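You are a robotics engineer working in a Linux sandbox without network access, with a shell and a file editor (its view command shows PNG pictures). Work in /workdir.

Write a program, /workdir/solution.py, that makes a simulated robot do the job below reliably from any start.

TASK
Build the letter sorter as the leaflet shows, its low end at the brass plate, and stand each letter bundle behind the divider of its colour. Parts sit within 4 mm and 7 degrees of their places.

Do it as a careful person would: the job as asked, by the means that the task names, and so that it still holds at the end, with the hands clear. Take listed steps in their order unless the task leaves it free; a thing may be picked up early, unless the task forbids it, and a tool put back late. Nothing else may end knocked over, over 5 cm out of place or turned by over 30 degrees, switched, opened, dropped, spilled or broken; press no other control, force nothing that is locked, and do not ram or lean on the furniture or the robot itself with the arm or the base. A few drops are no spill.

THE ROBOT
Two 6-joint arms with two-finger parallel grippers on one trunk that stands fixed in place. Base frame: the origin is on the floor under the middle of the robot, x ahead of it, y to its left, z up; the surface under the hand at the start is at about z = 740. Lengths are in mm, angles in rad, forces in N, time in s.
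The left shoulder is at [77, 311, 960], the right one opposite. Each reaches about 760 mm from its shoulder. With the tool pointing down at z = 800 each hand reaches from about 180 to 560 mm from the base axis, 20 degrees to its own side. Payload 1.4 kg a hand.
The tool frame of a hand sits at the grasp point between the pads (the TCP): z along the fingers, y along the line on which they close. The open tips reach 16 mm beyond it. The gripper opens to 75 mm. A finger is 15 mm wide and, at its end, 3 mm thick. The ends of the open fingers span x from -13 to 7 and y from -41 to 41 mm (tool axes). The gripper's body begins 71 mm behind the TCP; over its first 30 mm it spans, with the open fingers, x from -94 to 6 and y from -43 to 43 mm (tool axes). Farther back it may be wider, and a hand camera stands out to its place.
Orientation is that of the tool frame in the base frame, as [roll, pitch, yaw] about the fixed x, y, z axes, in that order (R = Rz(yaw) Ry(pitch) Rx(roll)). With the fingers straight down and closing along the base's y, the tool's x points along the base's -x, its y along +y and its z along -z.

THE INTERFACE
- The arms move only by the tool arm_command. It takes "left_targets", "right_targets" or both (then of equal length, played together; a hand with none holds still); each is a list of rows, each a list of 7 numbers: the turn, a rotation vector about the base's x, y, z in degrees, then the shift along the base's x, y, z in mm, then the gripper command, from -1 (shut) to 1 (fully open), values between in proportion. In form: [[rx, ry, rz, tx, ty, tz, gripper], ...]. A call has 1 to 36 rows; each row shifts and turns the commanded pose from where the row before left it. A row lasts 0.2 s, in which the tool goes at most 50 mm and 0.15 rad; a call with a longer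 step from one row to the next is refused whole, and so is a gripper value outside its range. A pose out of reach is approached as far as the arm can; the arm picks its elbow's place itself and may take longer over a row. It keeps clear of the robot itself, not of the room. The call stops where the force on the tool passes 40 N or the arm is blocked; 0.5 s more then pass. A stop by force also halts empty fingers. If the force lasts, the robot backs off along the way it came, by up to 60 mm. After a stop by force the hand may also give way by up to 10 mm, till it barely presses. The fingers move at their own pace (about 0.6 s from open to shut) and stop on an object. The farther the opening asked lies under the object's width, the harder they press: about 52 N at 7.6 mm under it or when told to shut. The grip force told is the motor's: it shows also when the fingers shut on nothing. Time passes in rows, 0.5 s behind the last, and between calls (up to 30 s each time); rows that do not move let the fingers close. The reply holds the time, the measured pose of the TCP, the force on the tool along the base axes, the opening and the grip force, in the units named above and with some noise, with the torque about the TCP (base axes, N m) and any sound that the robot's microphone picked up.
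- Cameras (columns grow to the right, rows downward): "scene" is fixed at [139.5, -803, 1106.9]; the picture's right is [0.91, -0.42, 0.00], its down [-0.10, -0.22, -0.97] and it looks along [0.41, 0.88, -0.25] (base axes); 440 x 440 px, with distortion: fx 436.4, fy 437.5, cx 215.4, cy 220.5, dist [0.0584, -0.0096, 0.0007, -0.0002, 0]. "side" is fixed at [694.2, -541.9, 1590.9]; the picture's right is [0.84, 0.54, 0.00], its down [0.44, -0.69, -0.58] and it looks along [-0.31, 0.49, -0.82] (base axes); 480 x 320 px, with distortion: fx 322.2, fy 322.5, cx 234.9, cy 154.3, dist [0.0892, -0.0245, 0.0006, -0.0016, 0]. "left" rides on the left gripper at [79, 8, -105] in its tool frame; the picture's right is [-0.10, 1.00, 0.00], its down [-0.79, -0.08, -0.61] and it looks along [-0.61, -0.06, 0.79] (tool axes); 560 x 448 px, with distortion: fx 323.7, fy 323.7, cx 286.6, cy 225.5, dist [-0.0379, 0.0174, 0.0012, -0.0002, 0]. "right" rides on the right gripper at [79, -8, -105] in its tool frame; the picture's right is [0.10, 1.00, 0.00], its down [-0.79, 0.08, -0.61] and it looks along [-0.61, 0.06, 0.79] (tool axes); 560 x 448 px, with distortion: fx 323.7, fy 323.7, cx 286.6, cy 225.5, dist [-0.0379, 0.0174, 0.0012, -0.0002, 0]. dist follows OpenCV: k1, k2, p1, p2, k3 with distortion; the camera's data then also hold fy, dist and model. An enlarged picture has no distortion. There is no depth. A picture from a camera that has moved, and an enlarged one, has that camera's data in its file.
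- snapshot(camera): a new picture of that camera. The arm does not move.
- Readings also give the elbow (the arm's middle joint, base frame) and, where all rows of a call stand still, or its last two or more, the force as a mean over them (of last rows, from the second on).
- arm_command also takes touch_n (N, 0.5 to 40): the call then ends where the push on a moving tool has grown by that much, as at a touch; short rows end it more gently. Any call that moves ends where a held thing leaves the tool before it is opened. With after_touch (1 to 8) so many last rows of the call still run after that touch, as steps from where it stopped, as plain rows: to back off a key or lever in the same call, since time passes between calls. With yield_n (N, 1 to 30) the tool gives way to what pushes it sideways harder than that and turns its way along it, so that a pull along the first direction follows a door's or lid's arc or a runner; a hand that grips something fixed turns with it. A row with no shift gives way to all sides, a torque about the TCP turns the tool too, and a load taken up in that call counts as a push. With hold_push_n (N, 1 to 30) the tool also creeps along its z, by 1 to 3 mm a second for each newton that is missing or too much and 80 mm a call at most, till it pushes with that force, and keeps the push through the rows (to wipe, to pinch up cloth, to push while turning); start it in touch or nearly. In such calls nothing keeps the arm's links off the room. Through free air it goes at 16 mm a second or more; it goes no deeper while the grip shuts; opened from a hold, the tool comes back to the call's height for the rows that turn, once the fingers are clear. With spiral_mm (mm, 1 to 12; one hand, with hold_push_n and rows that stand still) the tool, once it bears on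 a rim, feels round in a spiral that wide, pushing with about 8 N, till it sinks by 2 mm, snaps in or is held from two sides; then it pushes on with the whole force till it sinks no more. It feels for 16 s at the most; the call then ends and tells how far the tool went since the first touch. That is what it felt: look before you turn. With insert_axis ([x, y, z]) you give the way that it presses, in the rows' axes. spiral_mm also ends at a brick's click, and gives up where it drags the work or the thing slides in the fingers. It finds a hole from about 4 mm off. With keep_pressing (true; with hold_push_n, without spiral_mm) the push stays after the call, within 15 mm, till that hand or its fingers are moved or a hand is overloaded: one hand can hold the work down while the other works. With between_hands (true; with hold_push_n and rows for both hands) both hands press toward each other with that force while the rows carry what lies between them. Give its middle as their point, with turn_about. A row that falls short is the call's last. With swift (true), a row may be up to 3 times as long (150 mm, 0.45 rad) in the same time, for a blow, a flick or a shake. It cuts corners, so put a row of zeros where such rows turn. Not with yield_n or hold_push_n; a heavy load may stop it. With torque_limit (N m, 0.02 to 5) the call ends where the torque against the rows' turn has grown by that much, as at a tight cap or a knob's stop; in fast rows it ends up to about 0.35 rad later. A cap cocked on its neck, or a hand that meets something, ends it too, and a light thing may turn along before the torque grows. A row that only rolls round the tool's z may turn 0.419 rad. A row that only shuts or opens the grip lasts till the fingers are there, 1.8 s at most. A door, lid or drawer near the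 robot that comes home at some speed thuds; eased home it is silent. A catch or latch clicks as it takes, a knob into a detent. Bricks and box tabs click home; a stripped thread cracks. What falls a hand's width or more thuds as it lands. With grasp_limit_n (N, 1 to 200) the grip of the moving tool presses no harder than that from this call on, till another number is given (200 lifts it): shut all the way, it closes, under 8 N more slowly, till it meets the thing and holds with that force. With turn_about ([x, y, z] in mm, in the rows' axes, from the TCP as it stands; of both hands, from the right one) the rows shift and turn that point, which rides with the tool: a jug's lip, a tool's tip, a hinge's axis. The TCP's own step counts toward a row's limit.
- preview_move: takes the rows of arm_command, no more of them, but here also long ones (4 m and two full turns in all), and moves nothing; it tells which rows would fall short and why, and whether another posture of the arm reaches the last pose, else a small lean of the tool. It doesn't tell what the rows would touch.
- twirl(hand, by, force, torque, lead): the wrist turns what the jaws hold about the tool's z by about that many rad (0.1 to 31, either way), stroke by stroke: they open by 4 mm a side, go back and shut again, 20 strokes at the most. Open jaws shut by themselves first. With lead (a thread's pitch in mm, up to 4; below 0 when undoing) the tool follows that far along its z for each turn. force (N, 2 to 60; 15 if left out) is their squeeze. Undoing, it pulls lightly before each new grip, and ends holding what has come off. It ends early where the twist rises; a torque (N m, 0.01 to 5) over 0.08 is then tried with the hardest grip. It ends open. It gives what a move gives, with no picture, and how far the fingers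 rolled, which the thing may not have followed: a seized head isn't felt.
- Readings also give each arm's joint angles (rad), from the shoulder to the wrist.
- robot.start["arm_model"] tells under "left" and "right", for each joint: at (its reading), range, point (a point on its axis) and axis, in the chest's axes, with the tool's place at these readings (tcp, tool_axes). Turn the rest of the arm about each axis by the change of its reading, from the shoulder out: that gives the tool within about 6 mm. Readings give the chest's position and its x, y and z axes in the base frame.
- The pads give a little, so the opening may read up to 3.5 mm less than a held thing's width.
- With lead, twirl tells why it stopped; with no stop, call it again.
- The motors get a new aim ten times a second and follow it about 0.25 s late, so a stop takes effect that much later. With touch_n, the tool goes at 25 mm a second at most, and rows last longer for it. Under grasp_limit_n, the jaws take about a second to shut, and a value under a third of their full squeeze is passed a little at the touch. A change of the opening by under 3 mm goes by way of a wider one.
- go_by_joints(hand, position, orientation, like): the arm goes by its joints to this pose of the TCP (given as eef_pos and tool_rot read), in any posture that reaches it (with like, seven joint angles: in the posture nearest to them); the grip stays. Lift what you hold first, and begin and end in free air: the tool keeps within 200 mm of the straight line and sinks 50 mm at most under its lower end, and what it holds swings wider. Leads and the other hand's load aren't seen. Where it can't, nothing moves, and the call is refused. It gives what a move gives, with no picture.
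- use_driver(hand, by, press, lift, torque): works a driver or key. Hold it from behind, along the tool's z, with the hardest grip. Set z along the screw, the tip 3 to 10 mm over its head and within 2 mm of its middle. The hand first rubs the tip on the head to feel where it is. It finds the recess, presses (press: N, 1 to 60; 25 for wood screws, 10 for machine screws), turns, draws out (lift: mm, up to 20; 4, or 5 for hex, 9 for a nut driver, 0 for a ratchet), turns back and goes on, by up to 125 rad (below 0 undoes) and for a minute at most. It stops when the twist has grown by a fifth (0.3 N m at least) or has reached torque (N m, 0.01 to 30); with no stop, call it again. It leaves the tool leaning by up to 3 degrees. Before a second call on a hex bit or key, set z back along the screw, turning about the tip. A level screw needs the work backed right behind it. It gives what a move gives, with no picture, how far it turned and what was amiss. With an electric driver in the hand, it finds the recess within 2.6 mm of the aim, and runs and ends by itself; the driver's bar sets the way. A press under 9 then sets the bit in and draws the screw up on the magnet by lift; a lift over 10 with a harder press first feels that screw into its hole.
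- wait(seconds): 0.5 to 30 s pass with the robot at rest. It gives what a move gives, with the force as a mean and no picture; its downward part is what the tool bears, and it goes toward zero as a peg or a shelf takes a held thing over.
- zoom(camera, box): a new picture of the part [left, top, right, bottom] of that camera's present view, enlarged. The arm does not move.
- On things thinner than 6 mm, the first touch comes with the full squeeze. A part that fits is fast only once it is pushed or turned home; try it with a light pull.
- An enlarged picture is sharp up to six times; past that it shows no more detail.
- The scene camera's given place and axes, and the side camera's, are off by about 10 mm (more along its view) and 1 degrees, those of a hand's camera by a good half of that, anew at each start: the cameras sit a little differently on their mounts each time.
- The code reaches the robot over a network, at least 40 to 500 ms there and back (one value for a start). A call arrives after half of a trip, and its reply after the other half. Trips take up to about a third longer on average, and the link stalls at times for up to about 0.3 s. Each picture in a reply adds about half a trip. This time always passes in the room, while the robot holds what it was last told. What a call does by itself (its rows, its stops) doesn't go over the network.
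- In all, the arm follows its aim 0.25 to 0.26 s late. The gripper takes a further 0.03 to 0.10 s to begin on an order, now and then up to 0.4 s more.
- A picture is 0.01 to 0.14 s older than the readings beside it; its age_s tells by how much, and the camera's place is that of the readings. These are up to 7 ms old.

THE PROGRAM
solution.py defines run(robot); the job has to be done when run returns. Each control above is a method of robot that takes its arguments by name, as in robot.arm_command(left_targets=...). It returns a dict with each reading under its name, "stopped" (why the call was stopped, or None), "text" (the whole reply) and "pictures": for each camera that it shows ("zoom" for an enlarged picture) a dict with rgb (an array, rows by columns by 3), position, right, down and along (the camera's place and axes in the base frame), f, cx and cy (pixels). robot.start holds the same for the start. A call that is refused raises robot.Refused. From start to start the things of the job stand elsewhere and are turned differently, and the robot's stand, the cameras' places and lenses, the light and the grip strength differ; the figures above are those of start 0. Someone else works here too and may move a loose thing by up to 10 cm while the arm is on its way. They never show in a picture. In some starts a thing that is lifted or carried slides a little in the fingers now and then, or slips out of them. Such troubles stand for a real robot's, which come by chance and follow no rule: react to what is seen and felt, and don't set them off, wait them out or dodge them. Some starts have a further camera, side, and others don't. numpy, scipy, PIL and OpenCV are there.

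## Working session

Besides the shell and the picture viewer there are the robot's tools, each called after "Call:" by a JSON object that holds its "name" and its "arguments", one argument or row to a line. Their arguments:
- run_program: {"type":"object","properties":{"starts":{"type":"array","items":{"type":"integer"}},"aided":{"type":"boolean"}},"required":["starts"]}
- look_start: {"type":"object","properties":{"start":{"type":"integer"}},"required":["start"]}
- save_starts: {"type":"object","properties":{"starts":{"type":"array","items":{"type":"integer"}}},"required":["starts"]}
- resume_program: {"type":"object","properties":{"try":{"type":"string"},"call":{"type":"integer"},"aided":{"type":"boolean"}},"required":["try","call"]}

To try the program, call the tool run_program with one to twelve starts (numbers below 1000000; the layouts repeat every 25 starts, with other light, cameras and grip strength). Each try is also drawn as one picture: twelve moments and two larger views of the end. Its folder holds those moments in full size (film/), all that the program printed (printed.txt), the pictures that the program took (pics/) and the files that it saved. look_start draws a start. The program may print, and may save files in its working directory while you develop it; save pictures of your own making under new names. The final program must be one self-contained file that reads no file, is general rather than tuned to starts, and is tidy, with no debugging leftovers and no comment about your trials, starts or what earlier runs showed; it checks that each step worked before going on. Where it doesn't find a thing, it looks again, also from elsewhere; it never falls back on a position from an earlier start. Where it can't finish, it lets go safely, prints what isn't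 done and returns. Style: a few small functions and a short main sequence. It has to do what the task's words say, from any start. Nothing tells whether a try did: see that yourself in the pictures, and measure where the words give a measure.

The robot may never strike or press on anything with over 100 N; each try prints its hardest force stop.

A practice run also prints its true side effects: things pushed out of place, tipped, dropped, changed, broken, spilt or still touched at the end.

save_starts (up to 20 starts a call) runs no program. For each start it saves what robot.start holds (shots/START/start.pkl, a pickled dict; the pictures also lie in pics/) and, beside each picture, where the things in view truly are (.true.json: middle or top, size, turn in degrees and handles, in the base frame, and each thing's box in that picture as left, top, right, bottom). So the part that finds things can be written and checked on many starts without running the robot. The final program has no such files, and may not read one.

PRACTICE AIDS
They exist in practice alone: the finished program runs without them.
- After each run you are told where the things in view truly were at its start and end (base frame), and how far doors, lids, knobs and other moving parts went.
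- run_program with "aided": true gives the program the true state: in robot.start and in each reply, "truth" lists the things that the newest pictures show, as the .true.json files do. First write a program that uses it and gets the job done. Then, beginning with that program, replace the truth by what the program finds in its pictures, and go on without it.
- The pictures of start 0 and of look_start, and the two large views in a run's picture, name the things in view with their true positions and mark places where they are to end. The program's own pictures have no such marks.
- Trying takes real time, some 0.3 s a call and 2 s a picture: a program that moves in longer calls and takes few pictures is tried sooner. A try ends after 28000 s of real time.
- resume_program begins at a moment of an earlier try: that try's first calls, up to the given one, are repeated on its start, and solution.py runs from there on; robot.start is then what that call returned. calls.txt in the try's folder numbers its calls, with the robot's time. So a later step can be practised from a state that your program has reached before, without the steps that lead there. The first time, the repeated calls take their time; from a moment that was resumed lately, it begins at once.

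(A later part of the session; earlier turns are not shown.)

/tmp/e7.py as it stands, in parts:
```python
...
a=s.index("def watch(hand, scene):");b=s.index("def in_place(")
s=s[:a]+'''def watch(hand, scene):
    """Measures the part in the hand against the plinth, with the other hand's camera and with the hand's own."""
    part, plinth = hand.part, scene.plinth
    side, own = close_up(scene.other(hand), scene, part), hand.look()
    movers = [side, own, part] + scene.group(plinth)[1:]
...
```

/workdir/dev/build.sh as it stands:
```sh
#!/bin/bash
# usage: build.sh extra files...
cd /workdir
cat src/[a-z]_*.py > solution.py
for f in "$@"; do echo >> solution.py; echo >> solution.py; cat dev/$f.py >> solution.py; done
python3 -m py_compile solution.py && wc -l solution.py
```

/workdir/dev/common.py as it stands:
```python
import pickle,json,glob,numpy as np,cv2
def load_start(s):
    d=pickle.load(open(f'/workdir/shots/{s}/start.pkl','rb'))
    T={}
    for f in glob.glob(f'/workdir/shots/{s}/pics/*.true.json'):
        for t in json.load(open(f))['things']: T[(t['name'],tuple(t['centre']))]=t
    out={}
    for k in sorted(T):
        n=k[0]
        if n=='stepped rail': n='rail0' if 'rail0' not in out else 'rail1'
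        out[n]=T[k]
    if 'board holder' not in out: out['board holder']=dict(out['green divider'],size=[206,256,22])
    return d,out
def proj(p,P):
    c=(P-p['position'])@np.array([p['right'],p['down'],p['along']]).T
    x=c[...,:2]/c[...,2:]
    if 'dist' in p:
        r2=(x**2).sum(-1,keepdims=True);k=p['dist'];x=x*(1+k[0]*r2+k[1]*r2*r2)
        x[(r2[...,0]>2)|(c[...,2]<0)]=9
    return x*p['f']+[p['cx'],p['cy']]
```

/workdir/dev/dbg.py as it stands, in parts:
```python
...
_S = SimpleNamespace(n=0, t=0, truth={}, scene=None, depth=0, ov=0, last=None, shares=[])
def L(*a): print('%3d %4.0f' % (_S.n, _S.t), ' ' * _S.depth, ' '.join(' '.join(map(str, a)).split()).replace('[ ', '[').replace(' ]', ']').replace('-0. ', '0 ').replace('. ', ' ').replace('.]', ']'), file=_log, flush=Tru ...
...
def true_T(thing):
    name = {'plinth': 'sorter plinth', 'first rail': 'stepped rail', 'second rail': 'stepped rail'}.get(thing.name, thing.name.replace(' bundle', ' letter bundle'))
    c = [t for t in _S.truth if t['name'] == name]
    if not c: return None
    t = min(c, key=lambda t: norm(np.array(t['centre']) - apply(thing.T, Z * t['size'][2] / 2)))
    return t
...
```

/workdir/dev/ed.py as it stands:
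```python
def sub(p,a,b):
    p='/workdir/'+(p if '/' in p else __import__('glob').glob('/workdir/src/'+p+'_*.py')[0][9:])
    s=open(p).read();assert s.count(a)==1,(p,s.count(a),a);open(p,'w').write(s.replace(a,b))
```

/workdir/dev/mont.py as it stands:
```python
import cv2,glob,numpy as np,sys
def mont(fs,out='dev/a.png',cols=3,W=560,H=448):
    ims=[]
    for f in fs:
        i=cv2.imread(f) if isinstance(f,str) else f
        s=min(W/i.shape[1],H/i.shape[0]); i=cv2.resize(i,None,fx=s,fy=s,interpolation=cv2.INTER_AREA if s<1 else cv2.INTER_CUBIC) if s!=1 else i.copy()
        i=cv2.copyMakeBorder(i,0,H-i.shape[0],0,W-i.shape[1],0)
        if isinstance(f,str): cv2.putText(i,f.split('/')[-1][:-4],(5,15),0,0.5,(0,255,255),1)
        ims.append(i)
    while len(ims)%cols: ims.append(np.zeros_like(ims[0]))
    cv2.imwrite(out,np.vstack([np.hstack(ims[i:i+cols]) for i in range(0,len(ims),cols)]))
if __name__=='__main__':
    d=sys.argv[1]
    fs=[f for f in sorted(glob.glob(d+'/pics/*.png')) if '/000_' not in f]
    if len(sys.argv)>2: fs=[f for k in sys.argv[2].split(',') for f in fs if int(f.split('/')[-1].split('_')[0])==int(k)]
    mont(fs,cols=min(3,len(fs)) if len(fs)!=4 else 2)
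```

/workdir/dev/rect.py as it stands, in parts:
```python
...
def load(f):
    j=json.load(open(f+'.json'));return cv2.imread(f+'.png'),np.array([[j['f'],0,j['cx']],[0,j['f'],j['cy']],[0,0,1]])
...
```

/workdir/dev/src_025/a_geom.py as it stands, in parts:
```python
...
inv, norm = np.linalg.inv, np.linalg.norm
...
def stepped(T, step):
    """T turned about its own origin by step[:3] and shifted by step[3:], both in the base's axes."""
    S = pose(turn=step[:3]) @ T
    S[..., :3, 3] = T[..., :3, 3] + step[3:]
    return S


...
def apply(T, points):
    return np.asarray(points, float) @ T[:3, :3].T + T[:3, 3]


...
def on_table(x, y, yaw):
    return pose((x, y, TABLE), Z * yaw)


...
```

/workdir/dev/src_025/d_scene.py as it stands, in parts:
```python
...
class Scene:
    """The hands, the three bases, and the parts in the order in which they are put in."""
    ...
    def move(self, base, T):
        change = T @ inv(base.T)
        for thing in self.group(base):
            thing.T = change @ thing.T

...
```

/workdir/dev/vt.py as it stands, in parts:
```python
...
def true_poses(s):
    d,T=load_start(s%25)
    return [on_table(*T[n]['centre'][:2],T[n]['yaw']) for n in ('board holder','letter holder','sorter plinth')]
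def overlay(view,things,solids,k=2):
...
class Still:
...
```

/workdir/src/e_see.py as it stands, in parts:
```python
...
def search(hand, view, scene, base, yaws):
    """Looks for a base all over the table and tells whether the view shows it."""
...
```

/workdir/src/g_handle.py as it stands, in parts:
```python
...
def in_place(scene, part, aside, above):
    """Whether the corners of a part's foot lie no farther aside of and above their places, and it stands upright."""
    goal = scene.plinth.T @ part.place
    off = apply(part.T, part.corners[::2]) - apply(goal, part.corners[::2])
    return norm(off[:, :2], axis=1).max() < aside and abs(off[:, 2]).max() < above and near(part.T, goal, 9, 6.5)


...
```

```bash
cd /workdir; for s in 54 73; do grep -v -e ' grip ' -e ' sight ' runs/027_start$s/log.txt | grep -B4 '!! put' | grep -e watch -e follow | cut -c1-170; echo; done;  for s in 50 55 72; do grep -v -e ' grip ' -e ' sight ' runs/027_start$s/log.txt | grep -B3 '!! put.*gone' | grep -e watch -e follow | cut -c1-170; echo; done; cat > dev/werr.py <<'E'
import re,sys,glob,numpy as np,collections
E=collections.defaultdict(list)
for f in sum((glob.glob('/workdir/runs/%s_start*/log.txt'%a) for a in sys.argv[1:]),[]):
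    name=None
    for l in open(f):
        if m:=re.search(r' put (\w+ \w+)$',l): name=m[1]
        if m:=re.search(r' watch ([\d.]+) [\d.]+ off \[(.*?)\].* err \[(.*?)\] yaw (\S+)',l):
            if float(m[2].split()[5])<50: E[name].append([float(m[1]),*map(float,m[3].split()),float(m[4])])
for k,v in E.items(): v=np.array(v);print('%-15s'%k,len(v),v.mean(0).round(2),v.std(0).round(2))
E
python3 dev/werr.py 026 027
```

```text
158  329    follow l 2 -> [475.2 26.2 932.6] lag [0.1 -0.6 -0.3 1.1 0.5 -1.4] F [2 -1 -1]
160  329    watch 0.76 0.87 off [-0.4 -0.1 0.2 -0.6 0.2 47.2] hold [-0.2 -0.1 -0.1 -1.2 -0.1 -3.8] err [0.1 2.3 0.2] yaw -0.8 tilt 0
161  335    follow l 3 -> [476.9 26.1 884.8] lag [0.5 -0.2 -0.2 0.3 2.1 -3.4] F [-1 1 2]
163  335    watch 0.49 0.78 off [0.8 -0.8 -0.4 3.3 -1.3 2] hold [-0.3 -0.3 -0.3 0.4 -0.7 -1] err [1.6 -1.3 1] yaw -0.4 tilt 1
181  371    follow l 2 -> [476.7 25.7 931.6] lag [-0.5 0 -0.1 -0.7 -0.3 0.5] F [0 0 0]
183  371    watch 0.64 0.82 off [0.3 0.1 -0.2 0.1 1.3 45.9] hold [-0.4 -0.3 -0.3 -0.8 -0.4 -3.4] err [0.1 1.8 -0.1] yaw -1.2 tilt 1
184  377    follow l 3 -> [476 22.6 885.1] lag [0.4 -0.1 0.1 -0.9 2.7 -1.8] F [0 0 4]
186  377    watch 0.52 0.82 off [1 -1 -0.2 3.3 0 1.5] hold [0.2 -0.1 -0.3 -0.5 0.2 -1.6] err [0.4 -0.2 0.5] yaw -0.3 tilt 1
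204  415    follow l 2 -> [475 27.2 930] lag [-0.3 0.2 -0.1 1.6 0.9 -0.3] F [1 1 -0]
206  415    watch 0.72 0.85 off [0.2 0.2 0.1 0.5 -0.7 44] hold [-0.3 -0.2 -0.2 -0.8 -0.3 -3.6] err [0.3 1.9 0] yaw -0.9 tilt 1
207  421    follow l 3 -> [476.1 26.5 885.4] lag [0.3 0.2 -0.2 0.2 1.9 -2.9] F [0 -1 3]
209  421    watch 0.59 0.83 off [0.6 -0.8 -0.1 3 -1.1 2.2] hold [-0.3 -0.4 -0.3 0.8 -0.8 -0.8] err [2.2 -0.9 2.2] yaw -1.1 tilt 1

137  300    follow l 3 -> [367.4 38.1 925.7] lag [0.3 0 0.3 -0.1 0.1 -3.5] F [0 0 0]
139  300    watch 0.97 0.92 off [-0.5 0.2 -0.1 0.2 -0.6 46.4] hold [-0.3 -2.1 -0.1 -3.9 0.2 0.1] err [1.4 -2.2 0.4] yaw -0.1 tilt 1
140  304    follow l 3 -> [369.2 36.2 877.6] lag [0.9 0.2 0.2 -1.8 1.3 -5.2] F [0 0 7]
142  304    watch 0.92 0.83 off [-0.8 0.5 -0.3 -3.6 0.2 1.1] hold [-0.2 -1.3 0 -3.5 0.2 0.8] err [-0.2 -0.2 1.1] yaw -0.3 tilt 1
173  374    follow l 2 -> [361.6 10.5 926.6] lag [0.2 -0.2 0.6 -1 0.9 -2.1] F [0 0 1]
175  374    watch 0.92 0.94 off [-0.1 0 -0.4 -0.2 0.6 45.1] hold [-0.2 -19.9 0.1 -62.6 -0.2 -41.5] err [1.2 -0.3 0.1] yaw -0.4 tilt 0
176  378    follow l 3 -> [360.4 7.8 881.2] lag [1 -0.1 0.5 -0.6 4 -4.8] F [0 1 6]
178  378    watch 0.95 0.95 off [-0.2 0.9 0.1 -3.3 -0.3 1.2] hold [-0.2 -19.9 0 -62.5 -0.1 -41.6] err [0.8 -0.1 0.2] yaw 0.1 tilt 1
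187  399    follow l 3 -> [361.4 12.5 927.2] lag [-0.3 -0.1 -0.1 1.1 -1.7 -1.2] F [0 1 0]
189  399    watch 0.88 0.94 off [-0.1 0 -0.1 0.1 -1.4 45.9] hold [-0.2 -19.8 -0.1 -62.7 0 -41.5] err [0.4 0.7 0.9] yaw -0.1 tilt 0
190  404    follow l 3 -> [361.4 10.5 881.3] lag [0.4 -0.4 0 0.5 0.6 -3.6] F [0 0 6]
192  404    watch 0.94 0.96 off [0.2 0.8 -0.2 -3.7 -0.3 1] hold [-0.2 -19.9 0 -62.5 0 -41.7] err [0.4 0.6 0] yaw -0.2 tilt 1
201  426    follow l 3 -> [360.4 13.5 927.2] lag [-0.5 0.3 -0.2 1 -1.7 -2.3] F [0 -1 0]
203  426    watch 0.97 0.95 off [-0.4 0 0 -0.2 0.5 45.7] hold [-0.2 -19.9 0.1 -62.5 -0.2 -41.6] err [1.3 -0.1 0.7] yaw 0.0 tilt 0
204  431    follow l 3 -> [359.8 10 881.2] lag [0.5 0.3 -0.1 1.1 0.8 -4.7] F [-1 1 6]
206  431    watch 0.94 0.95 off [0 1 -0.2 -3.4 -0.2 1.3] hold [-0.1 -19.9 0.1 -62.5 -0.1 -41.6] err [0.9 -0.1 0.3] yaw -0.2 tilt 1

117  272    watch 0.90 0.87 off [0.8 -0.1 0 0.6 1.1 19.5] hold [0.9 -1.4 0.4 1.7 1.1 0.9] err [-0.8 -0.1 0.5] yaw -0.0 tilt 1
118  275    follow l 2 -> [359.3 -108.9 815.7] lag [-0.3 0.6 0 -0.5 -2.2 -2.7] F [-4 0 4]
120  275    watch 0.91 0.92 off [-0.3 2.8 0 -0.4 1 7] hold [0.6 0.7 0.5 -0.6 0.5 3.9] err [-0.8 0.2 0.9] yaw -0.0 tilt 3
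149  310    watch 0.90 0.87 off [-0.1 0.1 0 -0.7 -0.7 19.7] hold [1.7 0.4 0.7 -0.3 2.1 3.2] err [-1.5 0.1 0.7] yaw -0.0 tilt 2
150  313    follow l 2 -> [362.6 -106.8 824.3] lag [-0.2 0.5 -0.1 -2.2 -1.4 -14.5] F [-2 1 19]
152  313    watch 0.94 0.91 off [-1.8 -0.2 -0.8 -1.8 -0.3 15.1] hold [0.1 -0.9 0.1 1 0.3 2.7] err [-1 0.4 1.1] yaw 0.2 tilt 2

 94  215    watch 0.92 0.91 off [-3.8 -4.4 0.2 0.4 -0.6 27] hold [0.6 -0.2 -0.1 0.6 0.8 -0.8] err [-0.6 0.9 -0.2] yaw 0.4 tilt 6
 95  218    follow l 2 -> [449.9 -99.7 825.6] lag [0.3 0.3 -0.4 0.1 1.8 -4.5] F [1 1 1]
 97  218    watch 0.92 0.94 off [-3.2 0.7 -0.1 -1.7 0.9 11] hold [0.8 3.7 -0.2 -4.3 1.2 4.2] err [-0.3 0.5 -0.1] yaw -0.1 tilt 4

 68  188    watch 0.76 0.83 off [0.1 -0.2 0.1 1 -0.8 20.6] hold [0.2 0.5 -0.3 -3 0.3 2.9] err [-1.1 -1.2 1.6] yaw -0.9 tilt 1
 69  193    follow l 2 -> [332.2 -8.8 805.5] lag [0.1 0.6 0.4 0.5 0.9 -9.6] F [-1 -7 16]
 71  193    watch 0.62 0.76 off [0.3 -3.3 -0.2 1.9 0.4 6.5] hold [0.2 -3.2 -0.2 1.1 0.3 0.2] err [-0.2 0.1 0.4] yaw -0.2 tilt 4

first rail      112 [ 0.89 -0.39  0.21  0.17 -0.04] [0.06 0.53 0.55 0.5  0.31]
second rail     102 [ 0.89 -0.04  0.13  0.24 -0.05] [0.04 0.44 0.55 0.35 0.25]
black divider   96 [ 0.81  0.2   0.08  0.59 -0.13] [0.11 0.95 0.99 0.58 0.41]
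blue divider    56 [ 0.87  0.13  0.21  0.24 -0.03] [0.08 0.53 0.74 0.34 0.41]
red divider     72 [ 0.87  0.1  -0.08  0.11 -0.06] [0.08 0.54 0.74 0.31 0.31]
green divider   72 [ 0.85 -0.67  0.39 -0.17 -0.08] [0.09 1.04 0.67 0.76 0.34]
yellow divider  69 [ 0.87 -0.2   0.24  0.1  -0.05] [0.07 0.55 0.63 0.36 0.37]
red bundle      66 [ 0.9  -0.    0.16  0.06  0.07] [0.03 0.57 0.51 0.34 0.41]
blue bundle     73 [ 0.89 -0.23 -0.08  0.18 -0.06] [0.04 0.82 0.5  0.29 0.37]
green bundle    61 [ 0.86  0.34  0.19  0.04 -0.1 ] [0.1  0.5  0.47 0.28 0.33]
yellow bundle   60 [ 0.88  0.13  0.03  0.14 -0.07] [0.1  0.48 0.62 0.25 0.41]
```

```bash
cd /workdir; python3 - <<'E'
import sys; sys.path.insert(0,'dev')
from ed import sub
sub('g','''    if not in_place(scene, part, 3.2, 11.5):''','''    if not in_place(scene, part, 3.2 if part.kind == 'bundle' else 5.5, 11.5):  # boards drop home by themselves''')
E
cat > dev/fin.py <<'E'
from vt import *
import collections
E=collections.defaultdict(list)
for d in sum((sorted(glob.glob('/workdir/runs/%s_start*'%a)) for a in sys.argv[1:]),[]):
    f=sorted(glob.glob(d+'/st_*_s.pkl'),key=lambda f:int(f.split('_')[-2]))[-1];S=pickle.load(open(f,'rb'));tr={}
    for t in S['truth']: tr.setdefault(t['name'],[]).append(t)
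    if 'sorter plinth' not in tr: continue
    p=tr['sorter plinth'][0];P=on_table(*p['centre'][:2],p['yaw']);sc=Scene(Still(0))
    for part in sc.parts:
        name='stepped rail' if part.kind=='rail' else part.name.replace(' bundle',' letter bundle');goal=apply(part.place,part.middle)
        if name in tr:
            o,t=min(((apply(inv(P),t['centre'])-goal,t) for t in tr[name]),key=lambda v:norm(v[0]));E[part.name].append([*o,norm(o),t['tilt']])
for k,v in E.items(): v=np.array(v);print('%-15s'%k,len(v),v.mean(0).round(1),v.std(0).round(1),abs(v).max(0).round(1))
E
cd dev; python3 fin.py 026 027; grep -v -e ' grip ' -e ' sight ' ../runs/027_start70/log.txt | grep -B16 '!! ' | head -20 | cut -c1-150
```

```text
first rail      24 [-0.2  0.4  0.   0.7  0. ] [0.4 0.4 0.  0.3 0. ] [1.  1.  0.  1.1 0. ]
second rail     24 [0.1 0.3 0.  0.6 0. ] [0.4 0.5 0.  0.4 0. ] [1.  1.4 0.  1.4 0. ]
black divider   24 [0.  0.6 0.  1.1 1. ] [0.8 0.9 0.  0.7 1.6] [2.  2.2 0.  2.8 4. ]
blue divider    24 [0.  0.  0.  0.5 0. ] [0.5 0.4 0.  0.3 0. ] [1.  1.  0.  1.1 0. ]
red divider     24 [0.  0.  0.  0.2 0. ] [0.4 0.2 0.  0.4 0. ] [1. 1. 0. 1. 0.]
green divider   24 [0.1 0.2 0.  0.7 0. ] [0.5 0.5 0.  0.3 0. ] [1.  1.  0.  1.2 0. ]
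yellow divider  24 [0.1 0.1 0.  0.5 0. ] [0.5 0.3 0.  0.3 0. ] [1.1 0.8 0.  1.1 0. ]
red bundle      24 [0.  0.1 0.  1.2 0. ] [0.8 1.1 0.  0.7 0. ] [1.5 3.  0.  3.  0. ]
blue bundle     24 [0.1 0.5 0.  1.3 0. ] [1.  0.9 0.  0.6 0. ] [2.1 2.  0.  2.3 0. ]
green bundle    24 [ 0.1 -0.1  0.   1.   0. ] [0.9 0.7 0.  0.5 0. ] [2.  1.6 0.  2.  0. ]
yellow bundle   24 [0.  0.  0.  1.1 0. ] [0.8 1.  0.  0.6 0. ] [2.  2.4 0.  3.1 0. ]
 58  150    follow l 1 -> [350.4 271.7 806.8] lag [-0.1 12.2 3.4 -53.2 0.9 1.6] F [8 0 4]
 59  152    follow l 1 -> [355.1 272 808.2] lag [-0.2 1.5 0.3 -4.7 -0.3 -1.4] F [2 -1 4]
 59  152    let_go
 61  156     follow l 4 -> [349.4 273.8 878.2] lag [-0.4 -0.1 0.1 1 -2.1 0.6] F [0 1 -1]
 62  156   slide dragged [-39.3 -3.4 0]
 62  156   plinth_slide None
 63  172   follow l 13 -> [565.6 364 894.8] lag [-0.6 0 0.1 1.1 -1.1 -0.6] F [-2 -1 -0]
 64  175   follow r 9 -> [268.1 -195.8 983.2] lag [0.1 -0.2 0.3 0.5 0.5 -1.6] F [0 1 1]
 64  175   take left first rail x -60 lean 20
 66  178    follow l 2 -> [576.3 369.5 876.1] lag [0.2 1 -0.1 -5.1 -0.2 -0.7] F [-3 -1 -0]
 68  180    follow l 2 -> [568.8 369.7 873.9] lag [0.4 0.2 0.1 -1 0.5 0.8] F [2 0 0]
 70  182    follow l 2 -> [576.4 371 875.9] lag [0.1 1 0.1 -4.7 -0.5 0.1] F [-2 0 -1]
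 72  184    follow l 2 -> [568.3 369.4 874.9] lag [0.3 0.2 0 -0.3 0.1 0.9] F [2 0 0]
 74  186    follow l 2 -> [579.9 371.1 874.1] lag [0 1.5 0.1 -7.7 -1.5 2.1] F [-3 -1 -1]
 76  188    follow l 2 -> [566.5 367.5 873.6] lag [0.2 0.2 0.1 -1 0 2.8] F [1 1 0]
 78  190    follow l 2 -> [577.9 367.9 877.4] lag [0.2 1.2 0.2 -5.9 0 0.9] F [-3 -1 -1]
 79  190    !! take the left hand does not settle where it should
 79  190   !! build the left hand does not settle where it should
--
250  521    watch 0.78 0.93 off [0.4 0 0.2 -0.1 0.9 0.1] hold [0 2.6 -0.1 -4.1 0.1 -3.1] err [-0.7 0.6 0.1] yaw 0.2 tilt 0
```

```bash
cd /workdir; for d in 027_start50 026_start49; do grep -v -e ' grip ' -e ' sight ' -e ' watch ' runs/$d/log.txt | grep -A16 'STOPPED' | cut -c1-200; done
```

```text
184  378    STOPPED stopped in row 10 (left hand): the held thing left the tool; the commanded pose is now the measured one t: 377.7 | left_eef_pos: [494.6, 206.9, 945.1] | left_tool_rot: [-3.124, 0.0
184  378    !! follow the left hand was stopped in row 10 (left hand): the held thing left the tool
184  378    !! put the left hand was stopped in row 10 (left hand): the held thing left the tool
184  378   !! build the left hand was stopped in row 10 (left hand): the held thing left the tool
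184  378  recover
184  378  build second rail
184  378   retrieve
184  378    locate
185  381     follow r 13 -> [347.4 -330.4 1056.7] lag [0 0.1 -0.2 -0.3 -0.3 0.5] F [-1 0 -1]
186  388     follow l 26 -> [491.8 288.5 941.5] lag [-0.2 0.2 -0.2 0.5 -0.1 1.4] F [-2 0 -1]
189  396     follow l 23 -> [490.6 236.4 942.8] lag [0.1 -0.1 0.2 -0.1 0.9 -0.6] F [-1 1 0]
191  400     follow l 13 -> [368.2 263.4 976.3] lag [0.3 -0.1 -0.4 0.5 0.6 0.4] F [1 0 0]
192  400     make_out 3
192  400     make_out None mid [496.6 250.2 802.9] y [10 0.2 -0.3] z [0.3 -0.1 10] true [493.0, 253.0, 805.0] tilt 5
192  400    best_fetch 34 left at [14.2 0 52] z [0 0 -10] y [0 -10 -0] slant 0.0 open 24 world at [497 235.9 805.7] z [0 0 -10] y [-10 0 0] [-3 1 0 97]
193  421    follow r 3 -> [348.7 -330.4 1058] lag [-0.1 0.2 0.1 -0.3 0.5 -0.5] F [-1 0 -0]
193  421    take_loose
--
503 1103    STOPPED stopped in row 8 (right hand): the held thing left the tool; the commanded pose is now the measured one t: 1102.7 | left_eef_pos: [193.6, 126.7, 1076.3] | left_tool_rot: [-3.026, 0
503 1103    !! follow the right hand was stopped in row 8 (right hand): the held thing left the tool
503 1103    !! put the right hand was stopped in row 8 (right hand): the held thing left the tool
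503 1103   !! build the right hand was stopped in row 8 (right hand): the held thing left the tool
503 1103  recover
503 1103  build blue bundle
503 1103   retrieve
503 1103    locate
504 1106     follow l 13 -> [341.3 330.4 1064.9] lag [0.1 -0.1 0 0.6 -0.2 -0.1] F [0 0 -1]
505 1113     follow r 27 -> [458.2 -290.8 973.6] lag [-0.2 0 0.1 0.7 -0.4 0.4] F [2 1 0]
508 1121     follow r 24 -> [440.3 -203 971.5] lag [-0.2 -0.3 0 -0.3 -0.3 -0.5] F [0 0 1]
510 1126     follow r 16 -> [334.3 -270.2 972] lag [0 0 0.2 0.8 1.1 -0.4] F [0 0 1]
511 1126     make_out 3
511 1126     make_out None mid [466.7 -282.5 802.4] y [9.4 -3.4 0] z [-0.5 -1.3 9.9] true [452.0, -279.0, 803.0] tilt 8
511 1126    best_fetch 42 right at [8 0 76] z [0 0 -10] y [0 10 0] slant 0.0 open 40 world at [462.4 -294 832] z [0 1 -10] y [9 -3 0] [-8 -1 8 -98]
512 1148    follow l 4 -> [342.9 330.1 1064.1] lag [-0.3 0.3 0.1 -0.6 0.5 0.5] F [-2 0 -1]
512 1148    take_loose
210  447    STOPPED stopped in row 12 (left hand): the held thing left the tool; the commanded pose is now the measured one t: 447.2 | left_eef_pos: [335.3, 199.4, 1004.4] | left_tool_rot: [-3.136, 0.
210  447    SOUND heard: thud
210  447    !! follow the left hand was stopped in row 12 (left hand): the held thing left the tool
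210  447    !! put the left hand was stopped in row 12 (left hand): the held thing left the tool
210  447   !! build the left hand was stopped in row 12 (left hand): the held thing left the tool
210  447  recover
210  447  build yellow divider
210  447   retrieve
210  447    locate
211  450     follow r 11 -> [346.4 -327.6 1065.4] lag [0 0.1 -0.2 0.3 -1.2 -1.4] F [1 0 1]
212  456     follow l 20 -> [342.7 196.9 958.7] lag [-0.1 0.1 -0.3 1.6 0.1 1.6] F [0 0 -0]
215  464     follow l 21 -> [287.7 127.6 962.7] lag [0.2 -0.2 0.2 -0.1 -0.4 -1.4] F [2 0 0]
217  471     follow l 28 -> [226.8 312.4 977.6] lag [-0.3 0.1 -0.2 0 -1.2 -1.5] F [0 0 -0]
218  471     make_out 3
218  471     make_out None mid [349.6 205.4 794.5] y [10 -0.7 0.1] z [-0.1 0 10] true [338.0, 211.0, 794.0] tilt 0
218  471    best_fetch 43 left at [4 0 60] z [0 0 -10] y [0 10 0] slant 0.0 open 22.0 world at [349.1 201.4 808.5] z [0 0 -10] y [10 -1 0] [-29 1 3 -65]
219  492    follow r 3 -> [346.8 -329.5 1064.4] lag [-0.1 0.2 0.2 -0.2 0.3 -0.1] F [-1 0 -1]
```

```bash
cd /workdir; grep -h ' lost ' runs/0{1[5-9],2[067]}_*/log.txt | cut -c1-100 | head -30; python3 - <<'E'
import re,glob,numpy as np
# shares of accepted sights, by base
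import collections
S=collections.defaultdict(list)
for f in glob.glob('/workdir/runs/02[67]_*/log.txt'):
    for l in open(f):
        if m:=re.search(r'sight (\w) (\w+) ([\d.]+) \(',l): S[m[2]].append((float(m[3]),f[14:25],l.split()[0]))
        if m:=re.search(r'search (\w+).* shares (.*)',l): S['search '+m[1]].append((max(map(float,m[2].split())),f[14:25],l.split()[0]))
        if m:=re.search(r'calibrate (\w+) (\w+)',l): S['cal'].append((m[2]=='True',f[14:25],l.split()[0]))
for k,v in S.items(): v.sort();print(k,len(v),v[:4],v[len(v)//20][0],v[len(v)//2][0])
E
```

```text
129  286    lost 0.24 err [-10.6 10.7] 0.2
417  878    lost 0.23 err [14.5 -41.8] -2.2
218  419   lost 0.54 err [-2 -0.3] 0.8
153  309    lost 0.18 err [-3.5 8.5] 0.4
260  543    lost 0.54 err [26.6 4.2] 0.1
278  576    lost 0.52 err [20 -2.6] 1.2
433  860    lost 0.25 err [-15.9 8.9] 1.5
354  792   lost 0.07 err [1.6 1.3] -0.3
364  849   lost 0.08 err [1.6 1.3] -0.3
cal 48 [(True, '026_start26', '2'), (True, '026_start26', '4'), (True, '026_start27', '2'), (True, '026_start27', '4')] True True
search plinth 52 [(0.12, '026_start48', '362'), (0.19, '026_start36', '6'), (0.3, '026_start39', '6'), (0.3, '027_start73', '6')] 0.3 0.89
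search board 26 [(0.11, '026_start26', '10'), (0.67, '026_start36', '10'), (0.67, '026_start39', '10'), (0.81, '026_start39', '282')] 0.67 0.91
search letter 25 [(0.21, '026_start48', '12'), (0.8, '026_start39', '12'), (0.81, '027_start73', '12'), (0.84, '027_start58', '12')] 0.8 0.9
plinth 2229 [(0.57, '027_start71', '267'), (0.6, '026_start41', '82'), (0.6, '027_start72', '263'), (0.61, '026_start41', '85')] 0.75 0.89
board 625 [(0.64, '027_start71', '218'), (0.65, '026_start27', '391'), (0.66, '026_start38', '264'), (0.66, '026_start40', '49')] 0.73 0.85
letter 327 [(0.69, '026_start41', '365'), (0.71, '026_start36', '438'), (0.75, '026_start26', '394'), (0.75, '026_start36', '452')] 0.79 0.89
```

```bash
cd /workdir; python3 - <<'E'
import sys,glob; sys.path.insert(0,'dev')
from mont import mont
fs=[glob.glob('runs/%s/ov_%03d_s0.jpg'%a)[0] for a in (('027_start71',267),('026_start41',82),('027_start72',263),('027_start71',218))]
mont(fs,'/workdir/dev/a.png',cols=2,W=700,H=560)
E
```

```text
(no output)
```

View /workdir/dev/a.png

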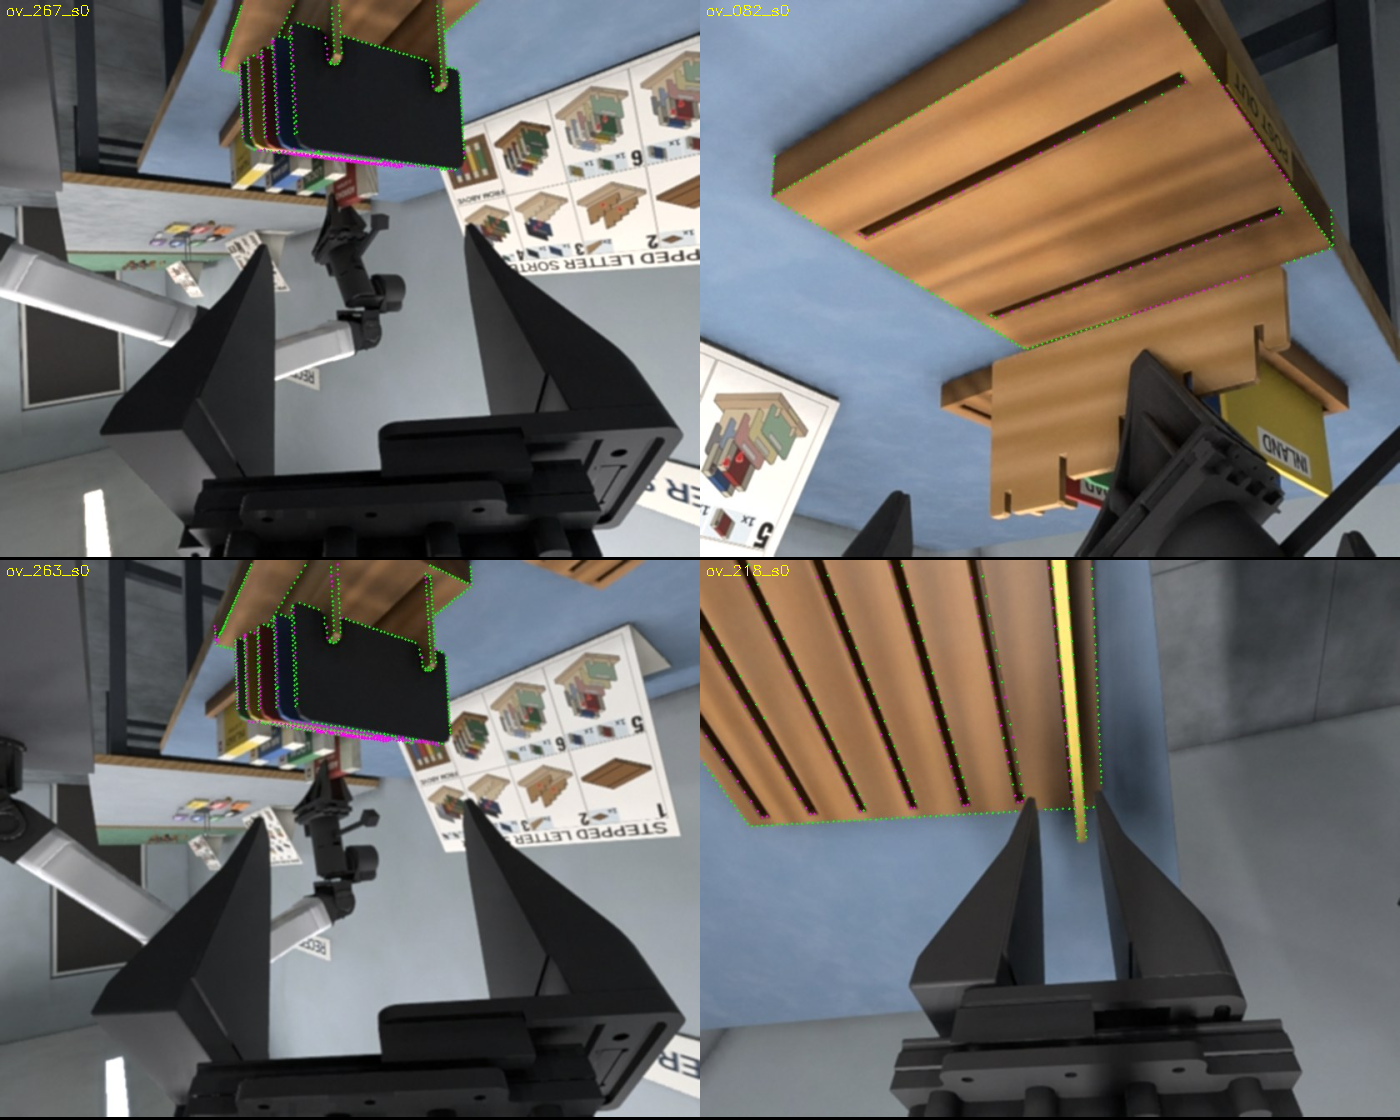

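```bash
cd /workdir; cat > dev/moved.py <<'E'
# ---- practice: the belief about a base is off, as if someone had moved it
_M = SimpleNamespace(done=set(), rng=np.random.default_rng(int(_t.time())))
def _nudge(scene, base, key):
    if key in _M.done: return
    _M.done.add(key); a = _M.rng.uniform(0, 6.3); r = _M.rng.uniform(25, 100)
    step = np.array([0, 0, _M.rng.uniform(-15, 15), r * np.cos(a), r * np.sin(a), 0])
    scene.move(base, stepped(base.T, step)); print('NUDGE', _S.n, base.name, step[2:5].round()); L('NUDGE', base.name, step)
_approach0, _put0 = approach, put
def approach(hand, scene, thing, grip):
    if thing.name in ('second rail', 'red divider', 'blue bundle', 'plinth'):
        _nudge(scene, thing.base or thing, thing.name)
    return _approach0(hand, scene, thing, grip)
def put(hand, scene):
    if hand.part.name in ('first rail', 'blue divider', 'green bundle'): _nudge(scene, scene.plinth, 'put' + hand.part.name)
    return _put0(hand, scene)
E
dev/build.sh dbg moved
```

```text
1839 solution.py
```

Call:
{"name": "run_program", "arguments": {
  "starts": [78,82,85,93],
  "aided": true
}}

```text
start 78: the program ran to its end; ended at 1104 s after 506 calls; force stops 0; side effects: none; picture: runs/028_start78/film.png
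truly, at the start (base frame, mm): sorter plinth middle [468.0, -5.0, 752.0], turned -178.0 degrees; stepped rail middle [567.0, 322.0, 797.0], turned -67.0 degrees; stepped rail middle [601.0, 336.0, 797.0], turned -67.0 degrees; green divider middle [499.0, 293.0, 794.0], turned -67.0 degrees; yellow divider middle [397.0, 249.0, 794.0], turned -67.0 degrees; red divider middle [533.0, 307.0, 794.0], turned -67.0 degrees; blue divider middle [431.0, 264.0, 794.0], turned -67.0 degrees; black divider middle [465.0, 278.0, 794.0], turned -67.0 degrees; green letter bundle middle [536.0, -259.0, 793.0], turned -83.0 degrees; yellow letter bundle middle [421.0, -274.0, 793.0], turned -83.0 degrees; red letter bundle middle [594.0, -251.0, 793.0], turned -83.0 degrees; blue letter bundle middle [479.0, -266.0, 793.0], turned -83.0 degrees; letter holder middle [507.0, -262.0, 753.0], turned -83.0 degrees; board holder middle [499.0, 293.0, 751.0], turned -67.0 degrees
truly, at the end (base frame, mm): sorter plinth middle [380.0, -19.0, 752.0], turned -178.0 degrees; stepped rail middle [330.0, -22.0, 799.0], turned -88.0 degrees; stepped rail middle [430.0, -18.0, 799.0], turned -88.0 degrees; green divider middle [376.0, 60.0, 812.0], turned -178.0 degrees; yellow divider middle [378.0, 21.0, 826.0], turned 2.0 degrees; red divider middle [380.0, -19.0, 840.0], turned 2.0 degrees; blue divider middle [381.0, -59.0, 854.0], turned 2.0 degrees; black divider middle [384.0, -99.0, 868.0], turned 2.0 degrees; green letter bundle middle [379.0, 41.0, 851.0], turned -178.0 degrees; yellow letter bundle middle [380.0, 1.0, 865.0], turned -178.0 degrees; red letter bundle middle [380.0, -38.0, 879.0], turned -177.0 degrees; blue letter bundle middle [382.0, -79.0, 893.0], turned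 -178.0 degrees; board holder middle [489.0, 290.0, 751.0], turned -68.0 degrees; letter holder middle [516.0, -263.0, 753.0], turned -85.0 degrees
NUDGE 17 plinth [ -2. -70.  17.]
Trouble: the plinth is not where it was.
Trouble: the left arm has come to the end of its reach.
Trouble: the plinth is not where it was.
NUDGE 110 plinth [-10. -34. -28.]
NUDGE 139 board holder [-9. 19. 90.]
Trouble: the board holder is not where it was.
NUDGE 206 plinth [ -8. -24. -28.]
NUDGE 224 board holder [ -7. -25.   9.]
NUDGE 392 letter holder [ -7. -61. -11.]
Trouble: the letter holder is not where it was.
NUDGE 432 plinth [ -1. -49. -14.]
Trouble: the plinth is not where it was.
The sorter is built and filled.
calls 506 t 1104.1 cpu 358

start 82: the program ran to its end; ended at 968 s after 437 calls; force stops 0; side effects: none; picture: runs/028_start82/film.png
truly, at the start (base frame, mm): sorter plinth middle [504.0, -29.0, 752.0], turned -95.0 degrees; stepped rail middle [526.0, 211.0, 797.0], turned -88.0 degrees; stepped rail middle [563.0, 212.0, 797.0], turned -88.0 degrees; green divider middle [452.0, 209.0, 794.0], turned -88.0 degrees; yellow divider middle [341.0, 206.0, 794.0], turned -88.0 degrees; red divider middle [489.0, 210.0, 794.0], turned -88.0 degrees; blue divider middle [378.0, 207.0, 794.0], turned -88.0 degrees; black divider middle [415.0, 208.0, 794.0], turned -88.0 degrees; green letter bundle middle [568.0, -279.0, 793.0], turned -104.0 degrees; yellow letter bundle middle [455.0, -252.0, 793.0], turned -104.0 degrees; red letter bundle middle [624.0, -293.0, 793.0], turned -104.0 degrees; blue letter bundle middle [512.0, -265.0, 793.0], turned -104.0 degrees; board holder middle [452.0, 209.0, 751.0], turned -88.0 degrees; letter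 holder middle [540.0, -272.0, 753.0], turned -104.0 degrees
truly, at the end (base frame, mm): sorter plinth middle [402.0, -21.0, 752.0], turned -96.0 degrees; stepped rail middle [397.0, -70.0, 799.0], turned -6.0 degrees; stepped rail middle [408.0, 29.0, 799.0], turned -6.0 degrees; green divider middle [323.0, -11.0, 812.0], turned -96.0 degrees; yellow divider middle [363.0, -16.0, 826.0], turned -96.0 degrees; red divider middle [402.0, -20.0, 840.0], turned -96.0 degrees; blue divider middle [442.0, -25.0, 854.0], turned -96.0 degrees; black divider middle [484.0, -30.0, 868.0], turned -96.0 degrees; green letter bundle middle [341.0, -15.0, 851.0], turned -97.0 degrees; yellow letter bundle middle [383.0, -20.0, 865.0], turned -96.0 degrees; red letter bundle middle [423.0, -22.0, 879.0], turned -97.0 degrees; blue letter bundle middle [462.0, -29.0, 893.0], turned -96.0 degrees; board holder middle [442.0, 209.0, 751.0], turned -88.0 degrees; letter holder middle [550.0, -274.0, 753.0], turned -105.0 degrees
NUDGE 17 plinth [ 5. -3. 76.]
Trouble: the plinth is not where it was.
NUDGE 82 plinth [ 3. 73. 24.]
Trouble: the plinth is not where it was.
Trouble: the first rail has not gone in.
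NUDGE 124 board holder [ 8. 59. 33.]
Trouble: the board holder is not where it was.
NUDGE 196 plinth [ 5. 27. -8.]
NUDGE 214 board holder [13. -5. 28.]
NUDGE 328 letter holder [-2. -5. 31.]
NUDGE 367 plinth [  7. -36. -20.]
The sorter is built and filled.
calls 437 t 968.2 cpu 325

start 85: the program ran to its end; ended at 884 s after 377 calls; force stops 0; side effects: none; picture: runs/028_start85/film.png
truly, at the start (base frame, mm): sorter plinth middle [451.0, 5.0, 752.0], turned -113.0 degrees; stepped rail middle [488.0, 265.0, 797.0], turned -106.0 degrees; stepped rail middle [524.0, 254.0, 797.0], turned -106.0 degrees; green divider middle [417.0, 285.0, 794.0], turned -106.0 degrees; yellow divider middle [311.0, 316.0, 794.0], turned -106.0 degrees; red divider middle [453.0, 275.0, 794.0], turned -106.0 degrees; blue divider middle [346.0, 305.0, 794.0], turned -106.0 degrees; black divider middle [382.0, 295.0, 794.0], turned -106.0 degrees; green letter bundle middle [467.0, -289.0, 793.0], turned -111.0 degrees; yellow letter bundle middle [359.0, -248.0, 793.0], turned -111.0 degrees; red letter bundle middle [522.0, -309.0, 793.0], turned -111.0 degrees; blue letter bundle middle [413.0, -268.0, 793.0], turned -111.0 degrees; board holder middle [417.0, 285.0, 751.0], turned -106.0 degrees; letter holder middle [440.0, -279.0, 753.0], turned -111.0 degrees
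truly, at the end (base frame, mm): sorter plinth middle [371.0, -10.0, 752.0], turned -111.0 degrees; stepped rail middle [353.0, -57.0, 799.0], turned -21.0 degrees; stepped rail middle [389.0, 36.0, 799.0], turned -21.0 degrees; green divider middle [296.0, 18.0, 812.0], turned -111.0 degrees; yellow divider middle [334.0, 4.0, 826.0], turned -111.0 degrees; red divider middle [371.0, -10.0, 840.0], turned -111.0 degrees; blue divider middle [408.0, -25.0, 854.0], turned -111.0 degrees; black divider middle [448.0, -40.0, 868.0], turned -111.0 degrees; green letter bundle middle [315.0, 11.0, 851.0], turned -111.0 degrees; yellow letter bundle middle [352.0, -3.0, 865.0], turned -111.0 degrees; red letter bundle middle [392.0, -16.0, 879.0], turned -111.0 degrees; blue letter bundle middle [429.0, -33.0, 893.0], turned -111.0 degrees; board holder middle [417.0, 285.0, 751.0], turned -106.0 degrees; letter holder middle [440.0, -279.0, 753.0], turned -111.0 degrees
NUDGE 17 plinth [  8.  35. -57.]
Trouble: the plinth is not where it was.
Trouble: the plinth is not where it was.
NUDGE 42 plinth [ 9. 32.  5.]
NUDGE 72 board holder [  3. -64.  -8.]
Trouble: the board holder is not where it was.
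NUDGE 144 plinth [  0. -31.   5.]
NUDGE 162 board holder [ 10. -30.   8.]
NUDGE 270 letter holder [-12. -66. -40.]
Trouble: the letter holder is not where it was.
NUDGE 313 plinth [ 6. -1. 73.]
Trouble: the plinth is not where it was.
Trouble: the left arm has come to the end of its reach.
Trouble: the plinth is not where it was.
The sorter is built and filled.
calls 377 t 883.6 cpu 267

start 93: the program ran to its end; ended at 1156 s after 429 calls; force stops 0; side effects: none; picture: runs/028_start93/film.png
truly, at the start (base frame, mm): sorter plinth middle [462.0, -52.0, 752.0], turned -167.0 degrees; stepped rail middle [501.0, 220.0, 797.0], turned -84.0 degrees; stepped rail middle [538.0, 223.0, 797.0], turned -84.0 degrees; green divider middle [427.0, 213.0, 794.0], turned -84.0 degrees; yellow divider middle [317.0, 202.0, 794.0], turned -84.0 degrees; red divider middle [464.0, 216.0, 794.0], turned -84.0 degrees; blue divider middle [354.0, 205.0, 794.0], turned -84.0 degrees; black divider middle [390.0, 209.0, 794.0], turned -84.0 degrees; green letter bundle middle [453.0, -284.0, 793.0], turned -93.0 degrees; yellow letter bundle middle [338.0, -278.0, 793.0], turned -93.0 degrees; red letter bundle middle [511.0, -287.0, 793.0], turned -93.0 degrees; blue letter bundle middle [396.0, -281.0, 793.0], turned -93.0 degrees; letter holder middle [425.0, -282.0, 753.0], turned -93.0 degrees; board holder middle [427.0, 213.0, 751.0], turned -84.0 degrees; sorter leaflet middle [729.0, -175.0, 873.0], turned -99.0 degrees
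truly, at the end (base frame, mm): sorter plinth middle [352.0, -39.0, 752.0], turned -167.0 degrees; stepped rail middle [303.0, -51.0, 799.0], turned -77.0 degrees; stepped rail middle [400.0, -28.0, 799.0], turned -77.0 degrees; green divider middle [334.0, 38.0, 812.0], turned -167.0 degrees; yellow divider middle [342.0, 0.0, 826.0], turned -167.0 degrees; red divider middle [351.0, -40.0, 840.0], turned -167.0 degrees; blue divider middle [360.0, -78.0, 854.0], turned -167.0 degrees; black divider middle [370.0, -117.0, 868.0], turned -167.0 degrees; green letter bundle middle [337.0, 19.0, 851.0], turned -167.0 degrees; yellow letter bundle middle [346.0, -19.0, 865.0], turned -167.0 degrees; red letter bundle middle [356.0, -59.0, 879.0], turned -167.0 degrees; blue letter bundle middle [366.0, -98.0, 893.0], turned -167.0 degrees; board holder middle [427.0, 213.0, 751.0], turned -84.0 degrees; letter holder middle [425.0, -282.0, 753.0], turned -93.0 degrees
NUDGE 17 plinth [ 5. -3. 76.]
Trouble: the plinth is not where it was.
NUDGE 52 plinth [ 3. 73. 24.]
Trouble: the plinth is not where it was.
DROP 64 [('first rail', array([375.,  40., 915.]))] stopped in row 13 
Trouble: the left hand was stopped in row 13 (left hand): the held thing left the tool.
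NUDGE 119 board holder [ 8. 59. 33.]
Trouble: the board holder is not where it was.
NUDGE 187 plinth [ 5. 27. -8.]
NUDGE 214 board holder [13. -5. 28.]
NUDGE 328 letter holder [-2. -5. 31.]
NUDGE 363 plinth [  7. -36. -20.]
Trouble: the plinth is not where it was.
The sorter is built and filled.
calls 429 t 1155.6 cpu 412
```

```bash
cd /workdir; for d in 028_start78 028_start85; do grep -B5 -A2 TEXT runs/$d/log.txt | cut -c1-290; done;  grep -v -e ' grip ' -e ' sight ' -e ' follow ' runs/028_start93/log.txt | grep -A32 'STOPPED' | cut -c1-170
```

```text
 20   61     !! sight the plinth is not where it was
 20   61     !! take the plinth is not where it was
 20   61    !! slide the plinth is not where it was
 20   61   !! build the plinth is not where it was
 20   61  recover
 21   64   TEXT left hand out of reach, approached as far as the arm can: row 9 (row 9: the arm would meet the other arm; short by 8.0 mm and 0.0 rad) [[0.48, -0.09, 0.0, 1.64, 1.4, 1.61, 0.4], [0.94, 0.66, 0.0, 1.29, 1.15, 1.6, -0.64]]
 22   65   follow l 1 -> [275.2 183.9 1043.7] lag [-0.1 0.1 -0.3 -3.3 -6 0.3] F [-1 0 0]
 22   65   !! follow the left arm has come to the end of its reach
315  736    !! sight the plinth is not where it was
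315  736    !! watch the plinth is not where it was
315  736    !! put the plinth is not where it was
315  736   !! build the plinth is not where it was
315  736  recover
316  742   TEXT left hand out of reach, approached as far as the arm can: row 18 (row 18: the arm would meet the other arm; short by 5.0 mm and 0.07 rad) [[0.52, -0.12, 0.0, 1.65, 1.44, 1.59, 0.37], [0.97, 0.46, 0.0, 0.96, 1.4, 1.52, -0.33]]
317  743   follow l 1 -> [253.9 174.1 1044.9] lag [1.8 -1.9 4.1 2.1 -1.7 3.4] F [0 0 2]
317  743   !! follow the left arm has come to the end of its reach
 64  194    STOPPED stopped in row 13 (left hand): the held thing left the tool; the commanded pose is now the measured one t: 193.7 | left_eef_pos: [387.0, 21.9, 840.9] 
 64  194    !! put the left hand was stopped in row 13 (left hand): the held thing left the tool
 64  194   !! build the left hand was stopped in row 13 (left hand): the held thing left the tool
 64  194  recover
 64  194  build first rail
 64  194   retrieve
 64  194    locate
 72  215     make_out 3
 72  215     make_out None mid [452.2 -15 767.8] y [-0.4 -0.2 -10] z [9.7 2.2 -0.4] true [449.0, -15.0, 767.0] tilt 90
 72  215    best_fetch 1 left at [-61 -9.5 28] z [0 10 0] y [0 0 10] slant 0.0 open 68 world at [418.4 40 777.2] z [0 0 -10] y [10 2 -0] [-39 -1 -2 -42]
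 73  239    take_loose
 75  244     eye_on l 0.80 moved [3.2 -0.3 1.3 -2.1 3.5 -4.1] mid [447.6 -13.7 767.1] y [0.1 0.1 -10] z [9.7 2.3 0.1] true [449.0, -15.0, 767.0] tilt 90
 76  247     take left first rail x -61 lean 0
 77  247      eye_on l 0.88 moved [-1.4 0.2 -0.3 -2.5 -1.3 -0.2] mid [446.9 -11.5 767.2] y [-0.1 0 -10] z [9.7 2.3 -0.1] true [449.0, -15.0, 767.0] tilt 90
 79  251      eye_on l 0.82 moved [-0.3 -0.1 -0.4 0.1 -0.3 0.3] mid [447.2 -11.5 767.2] y [-0.2 -0.1 -10] z [9.7 2.3 -0.2] true [449.0, -15.0, 767.0] tilt 90
 81  255     take width 55.1 off [1.2 0 -0.4 2.2 -5.7 -1.3]
 83  259    eye_on l 0.77 moved [-2.5 -1.4 0.1 2.1 -1.7 2.9] mid [448.1 -13.2 876.6] y [-0.6 -0.3 -10] z [9.7 2.5 -0.7] true [450.0, -16.0, 876.0] tilt 94
 83  259    check_hold [-2.6 -1.5 -0.1 2.8 0.2 1.6]
 83  259    hand_over
 84  261     meeting at [29.6 0 52] z [-3 0 -9] y [0 -10 -0] giver [-38 -42 -6 -107] taker [30 -27 55 -11]
 86  268     eye_on l 0.87 moved [-0.3 -0.1 -0.3 0.2 -0.2 2.9] mid [344.9 26.2 1003.5] y [4.4 -4.1 -8] z [4.8 -6.4 6] true [346.0, 27.0, 998.0] tilt 53
 86  268     check_hold [-3.1 -1.5 -0.4 2.8 -0.6 1.8]
 86  268     take_loose
 88  272      eye_on r 0.80 moved [2.1 1 -1.1 -0.4 14.1 -0.4] mid [349.8 21.2 993.4] y [4.4 -4.5 -7.8] z [4.5 -6.4 6.2] true [346.0, 28.0, 997.0] tilt 53
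 89  275      take right first rail x 29 lean 20
 90  275       eye_on r 0.70 moved [0.3 0 0.9 0 -2.3 -0] mid [348.6 22.3 995.4] y [4.6 -4.4 -7.7] z [4.5 -6.3 6.3] true [346.0, 28.0, 997.0] tilt 53
 92  277       eye_on r 0.72 moved [-0.1 0 -0.1 0 0.4 0] mid [348.8 22.1 995.1] y [4.6 -4.4 -7.7] z [4.5 -6.3 6.3] true [346.0, 28.0, 997.0] tilt 53
 94  281       eye_on r 0.57 moved [-3.1 0 0 0 -4.6 0.2] mid [348 22.9 996.7] y [4.3 -4 -8.1] z [4.8 -6.6 5.8] true [346.0, 28.0, 997.0] tilt 53
 96  285      take width 5.7 off [0.3 0.1 -0.4 0.1 -1.3 1.4]
 96  285     let_go
102  299    eye_on r 0.50 moved [0.4 0 2.1 0.1 -2.1 0] mid [346.7 24 997.5] y [4.6 -3.9 -8] z [4.7 -6.5 5.9] true [346.0, 28.0, 995.0] tilt 55
102  299    check_hold [0.3 0.1 2 0.3 -2.1 0.5]
102  299   plinth_slide None
```

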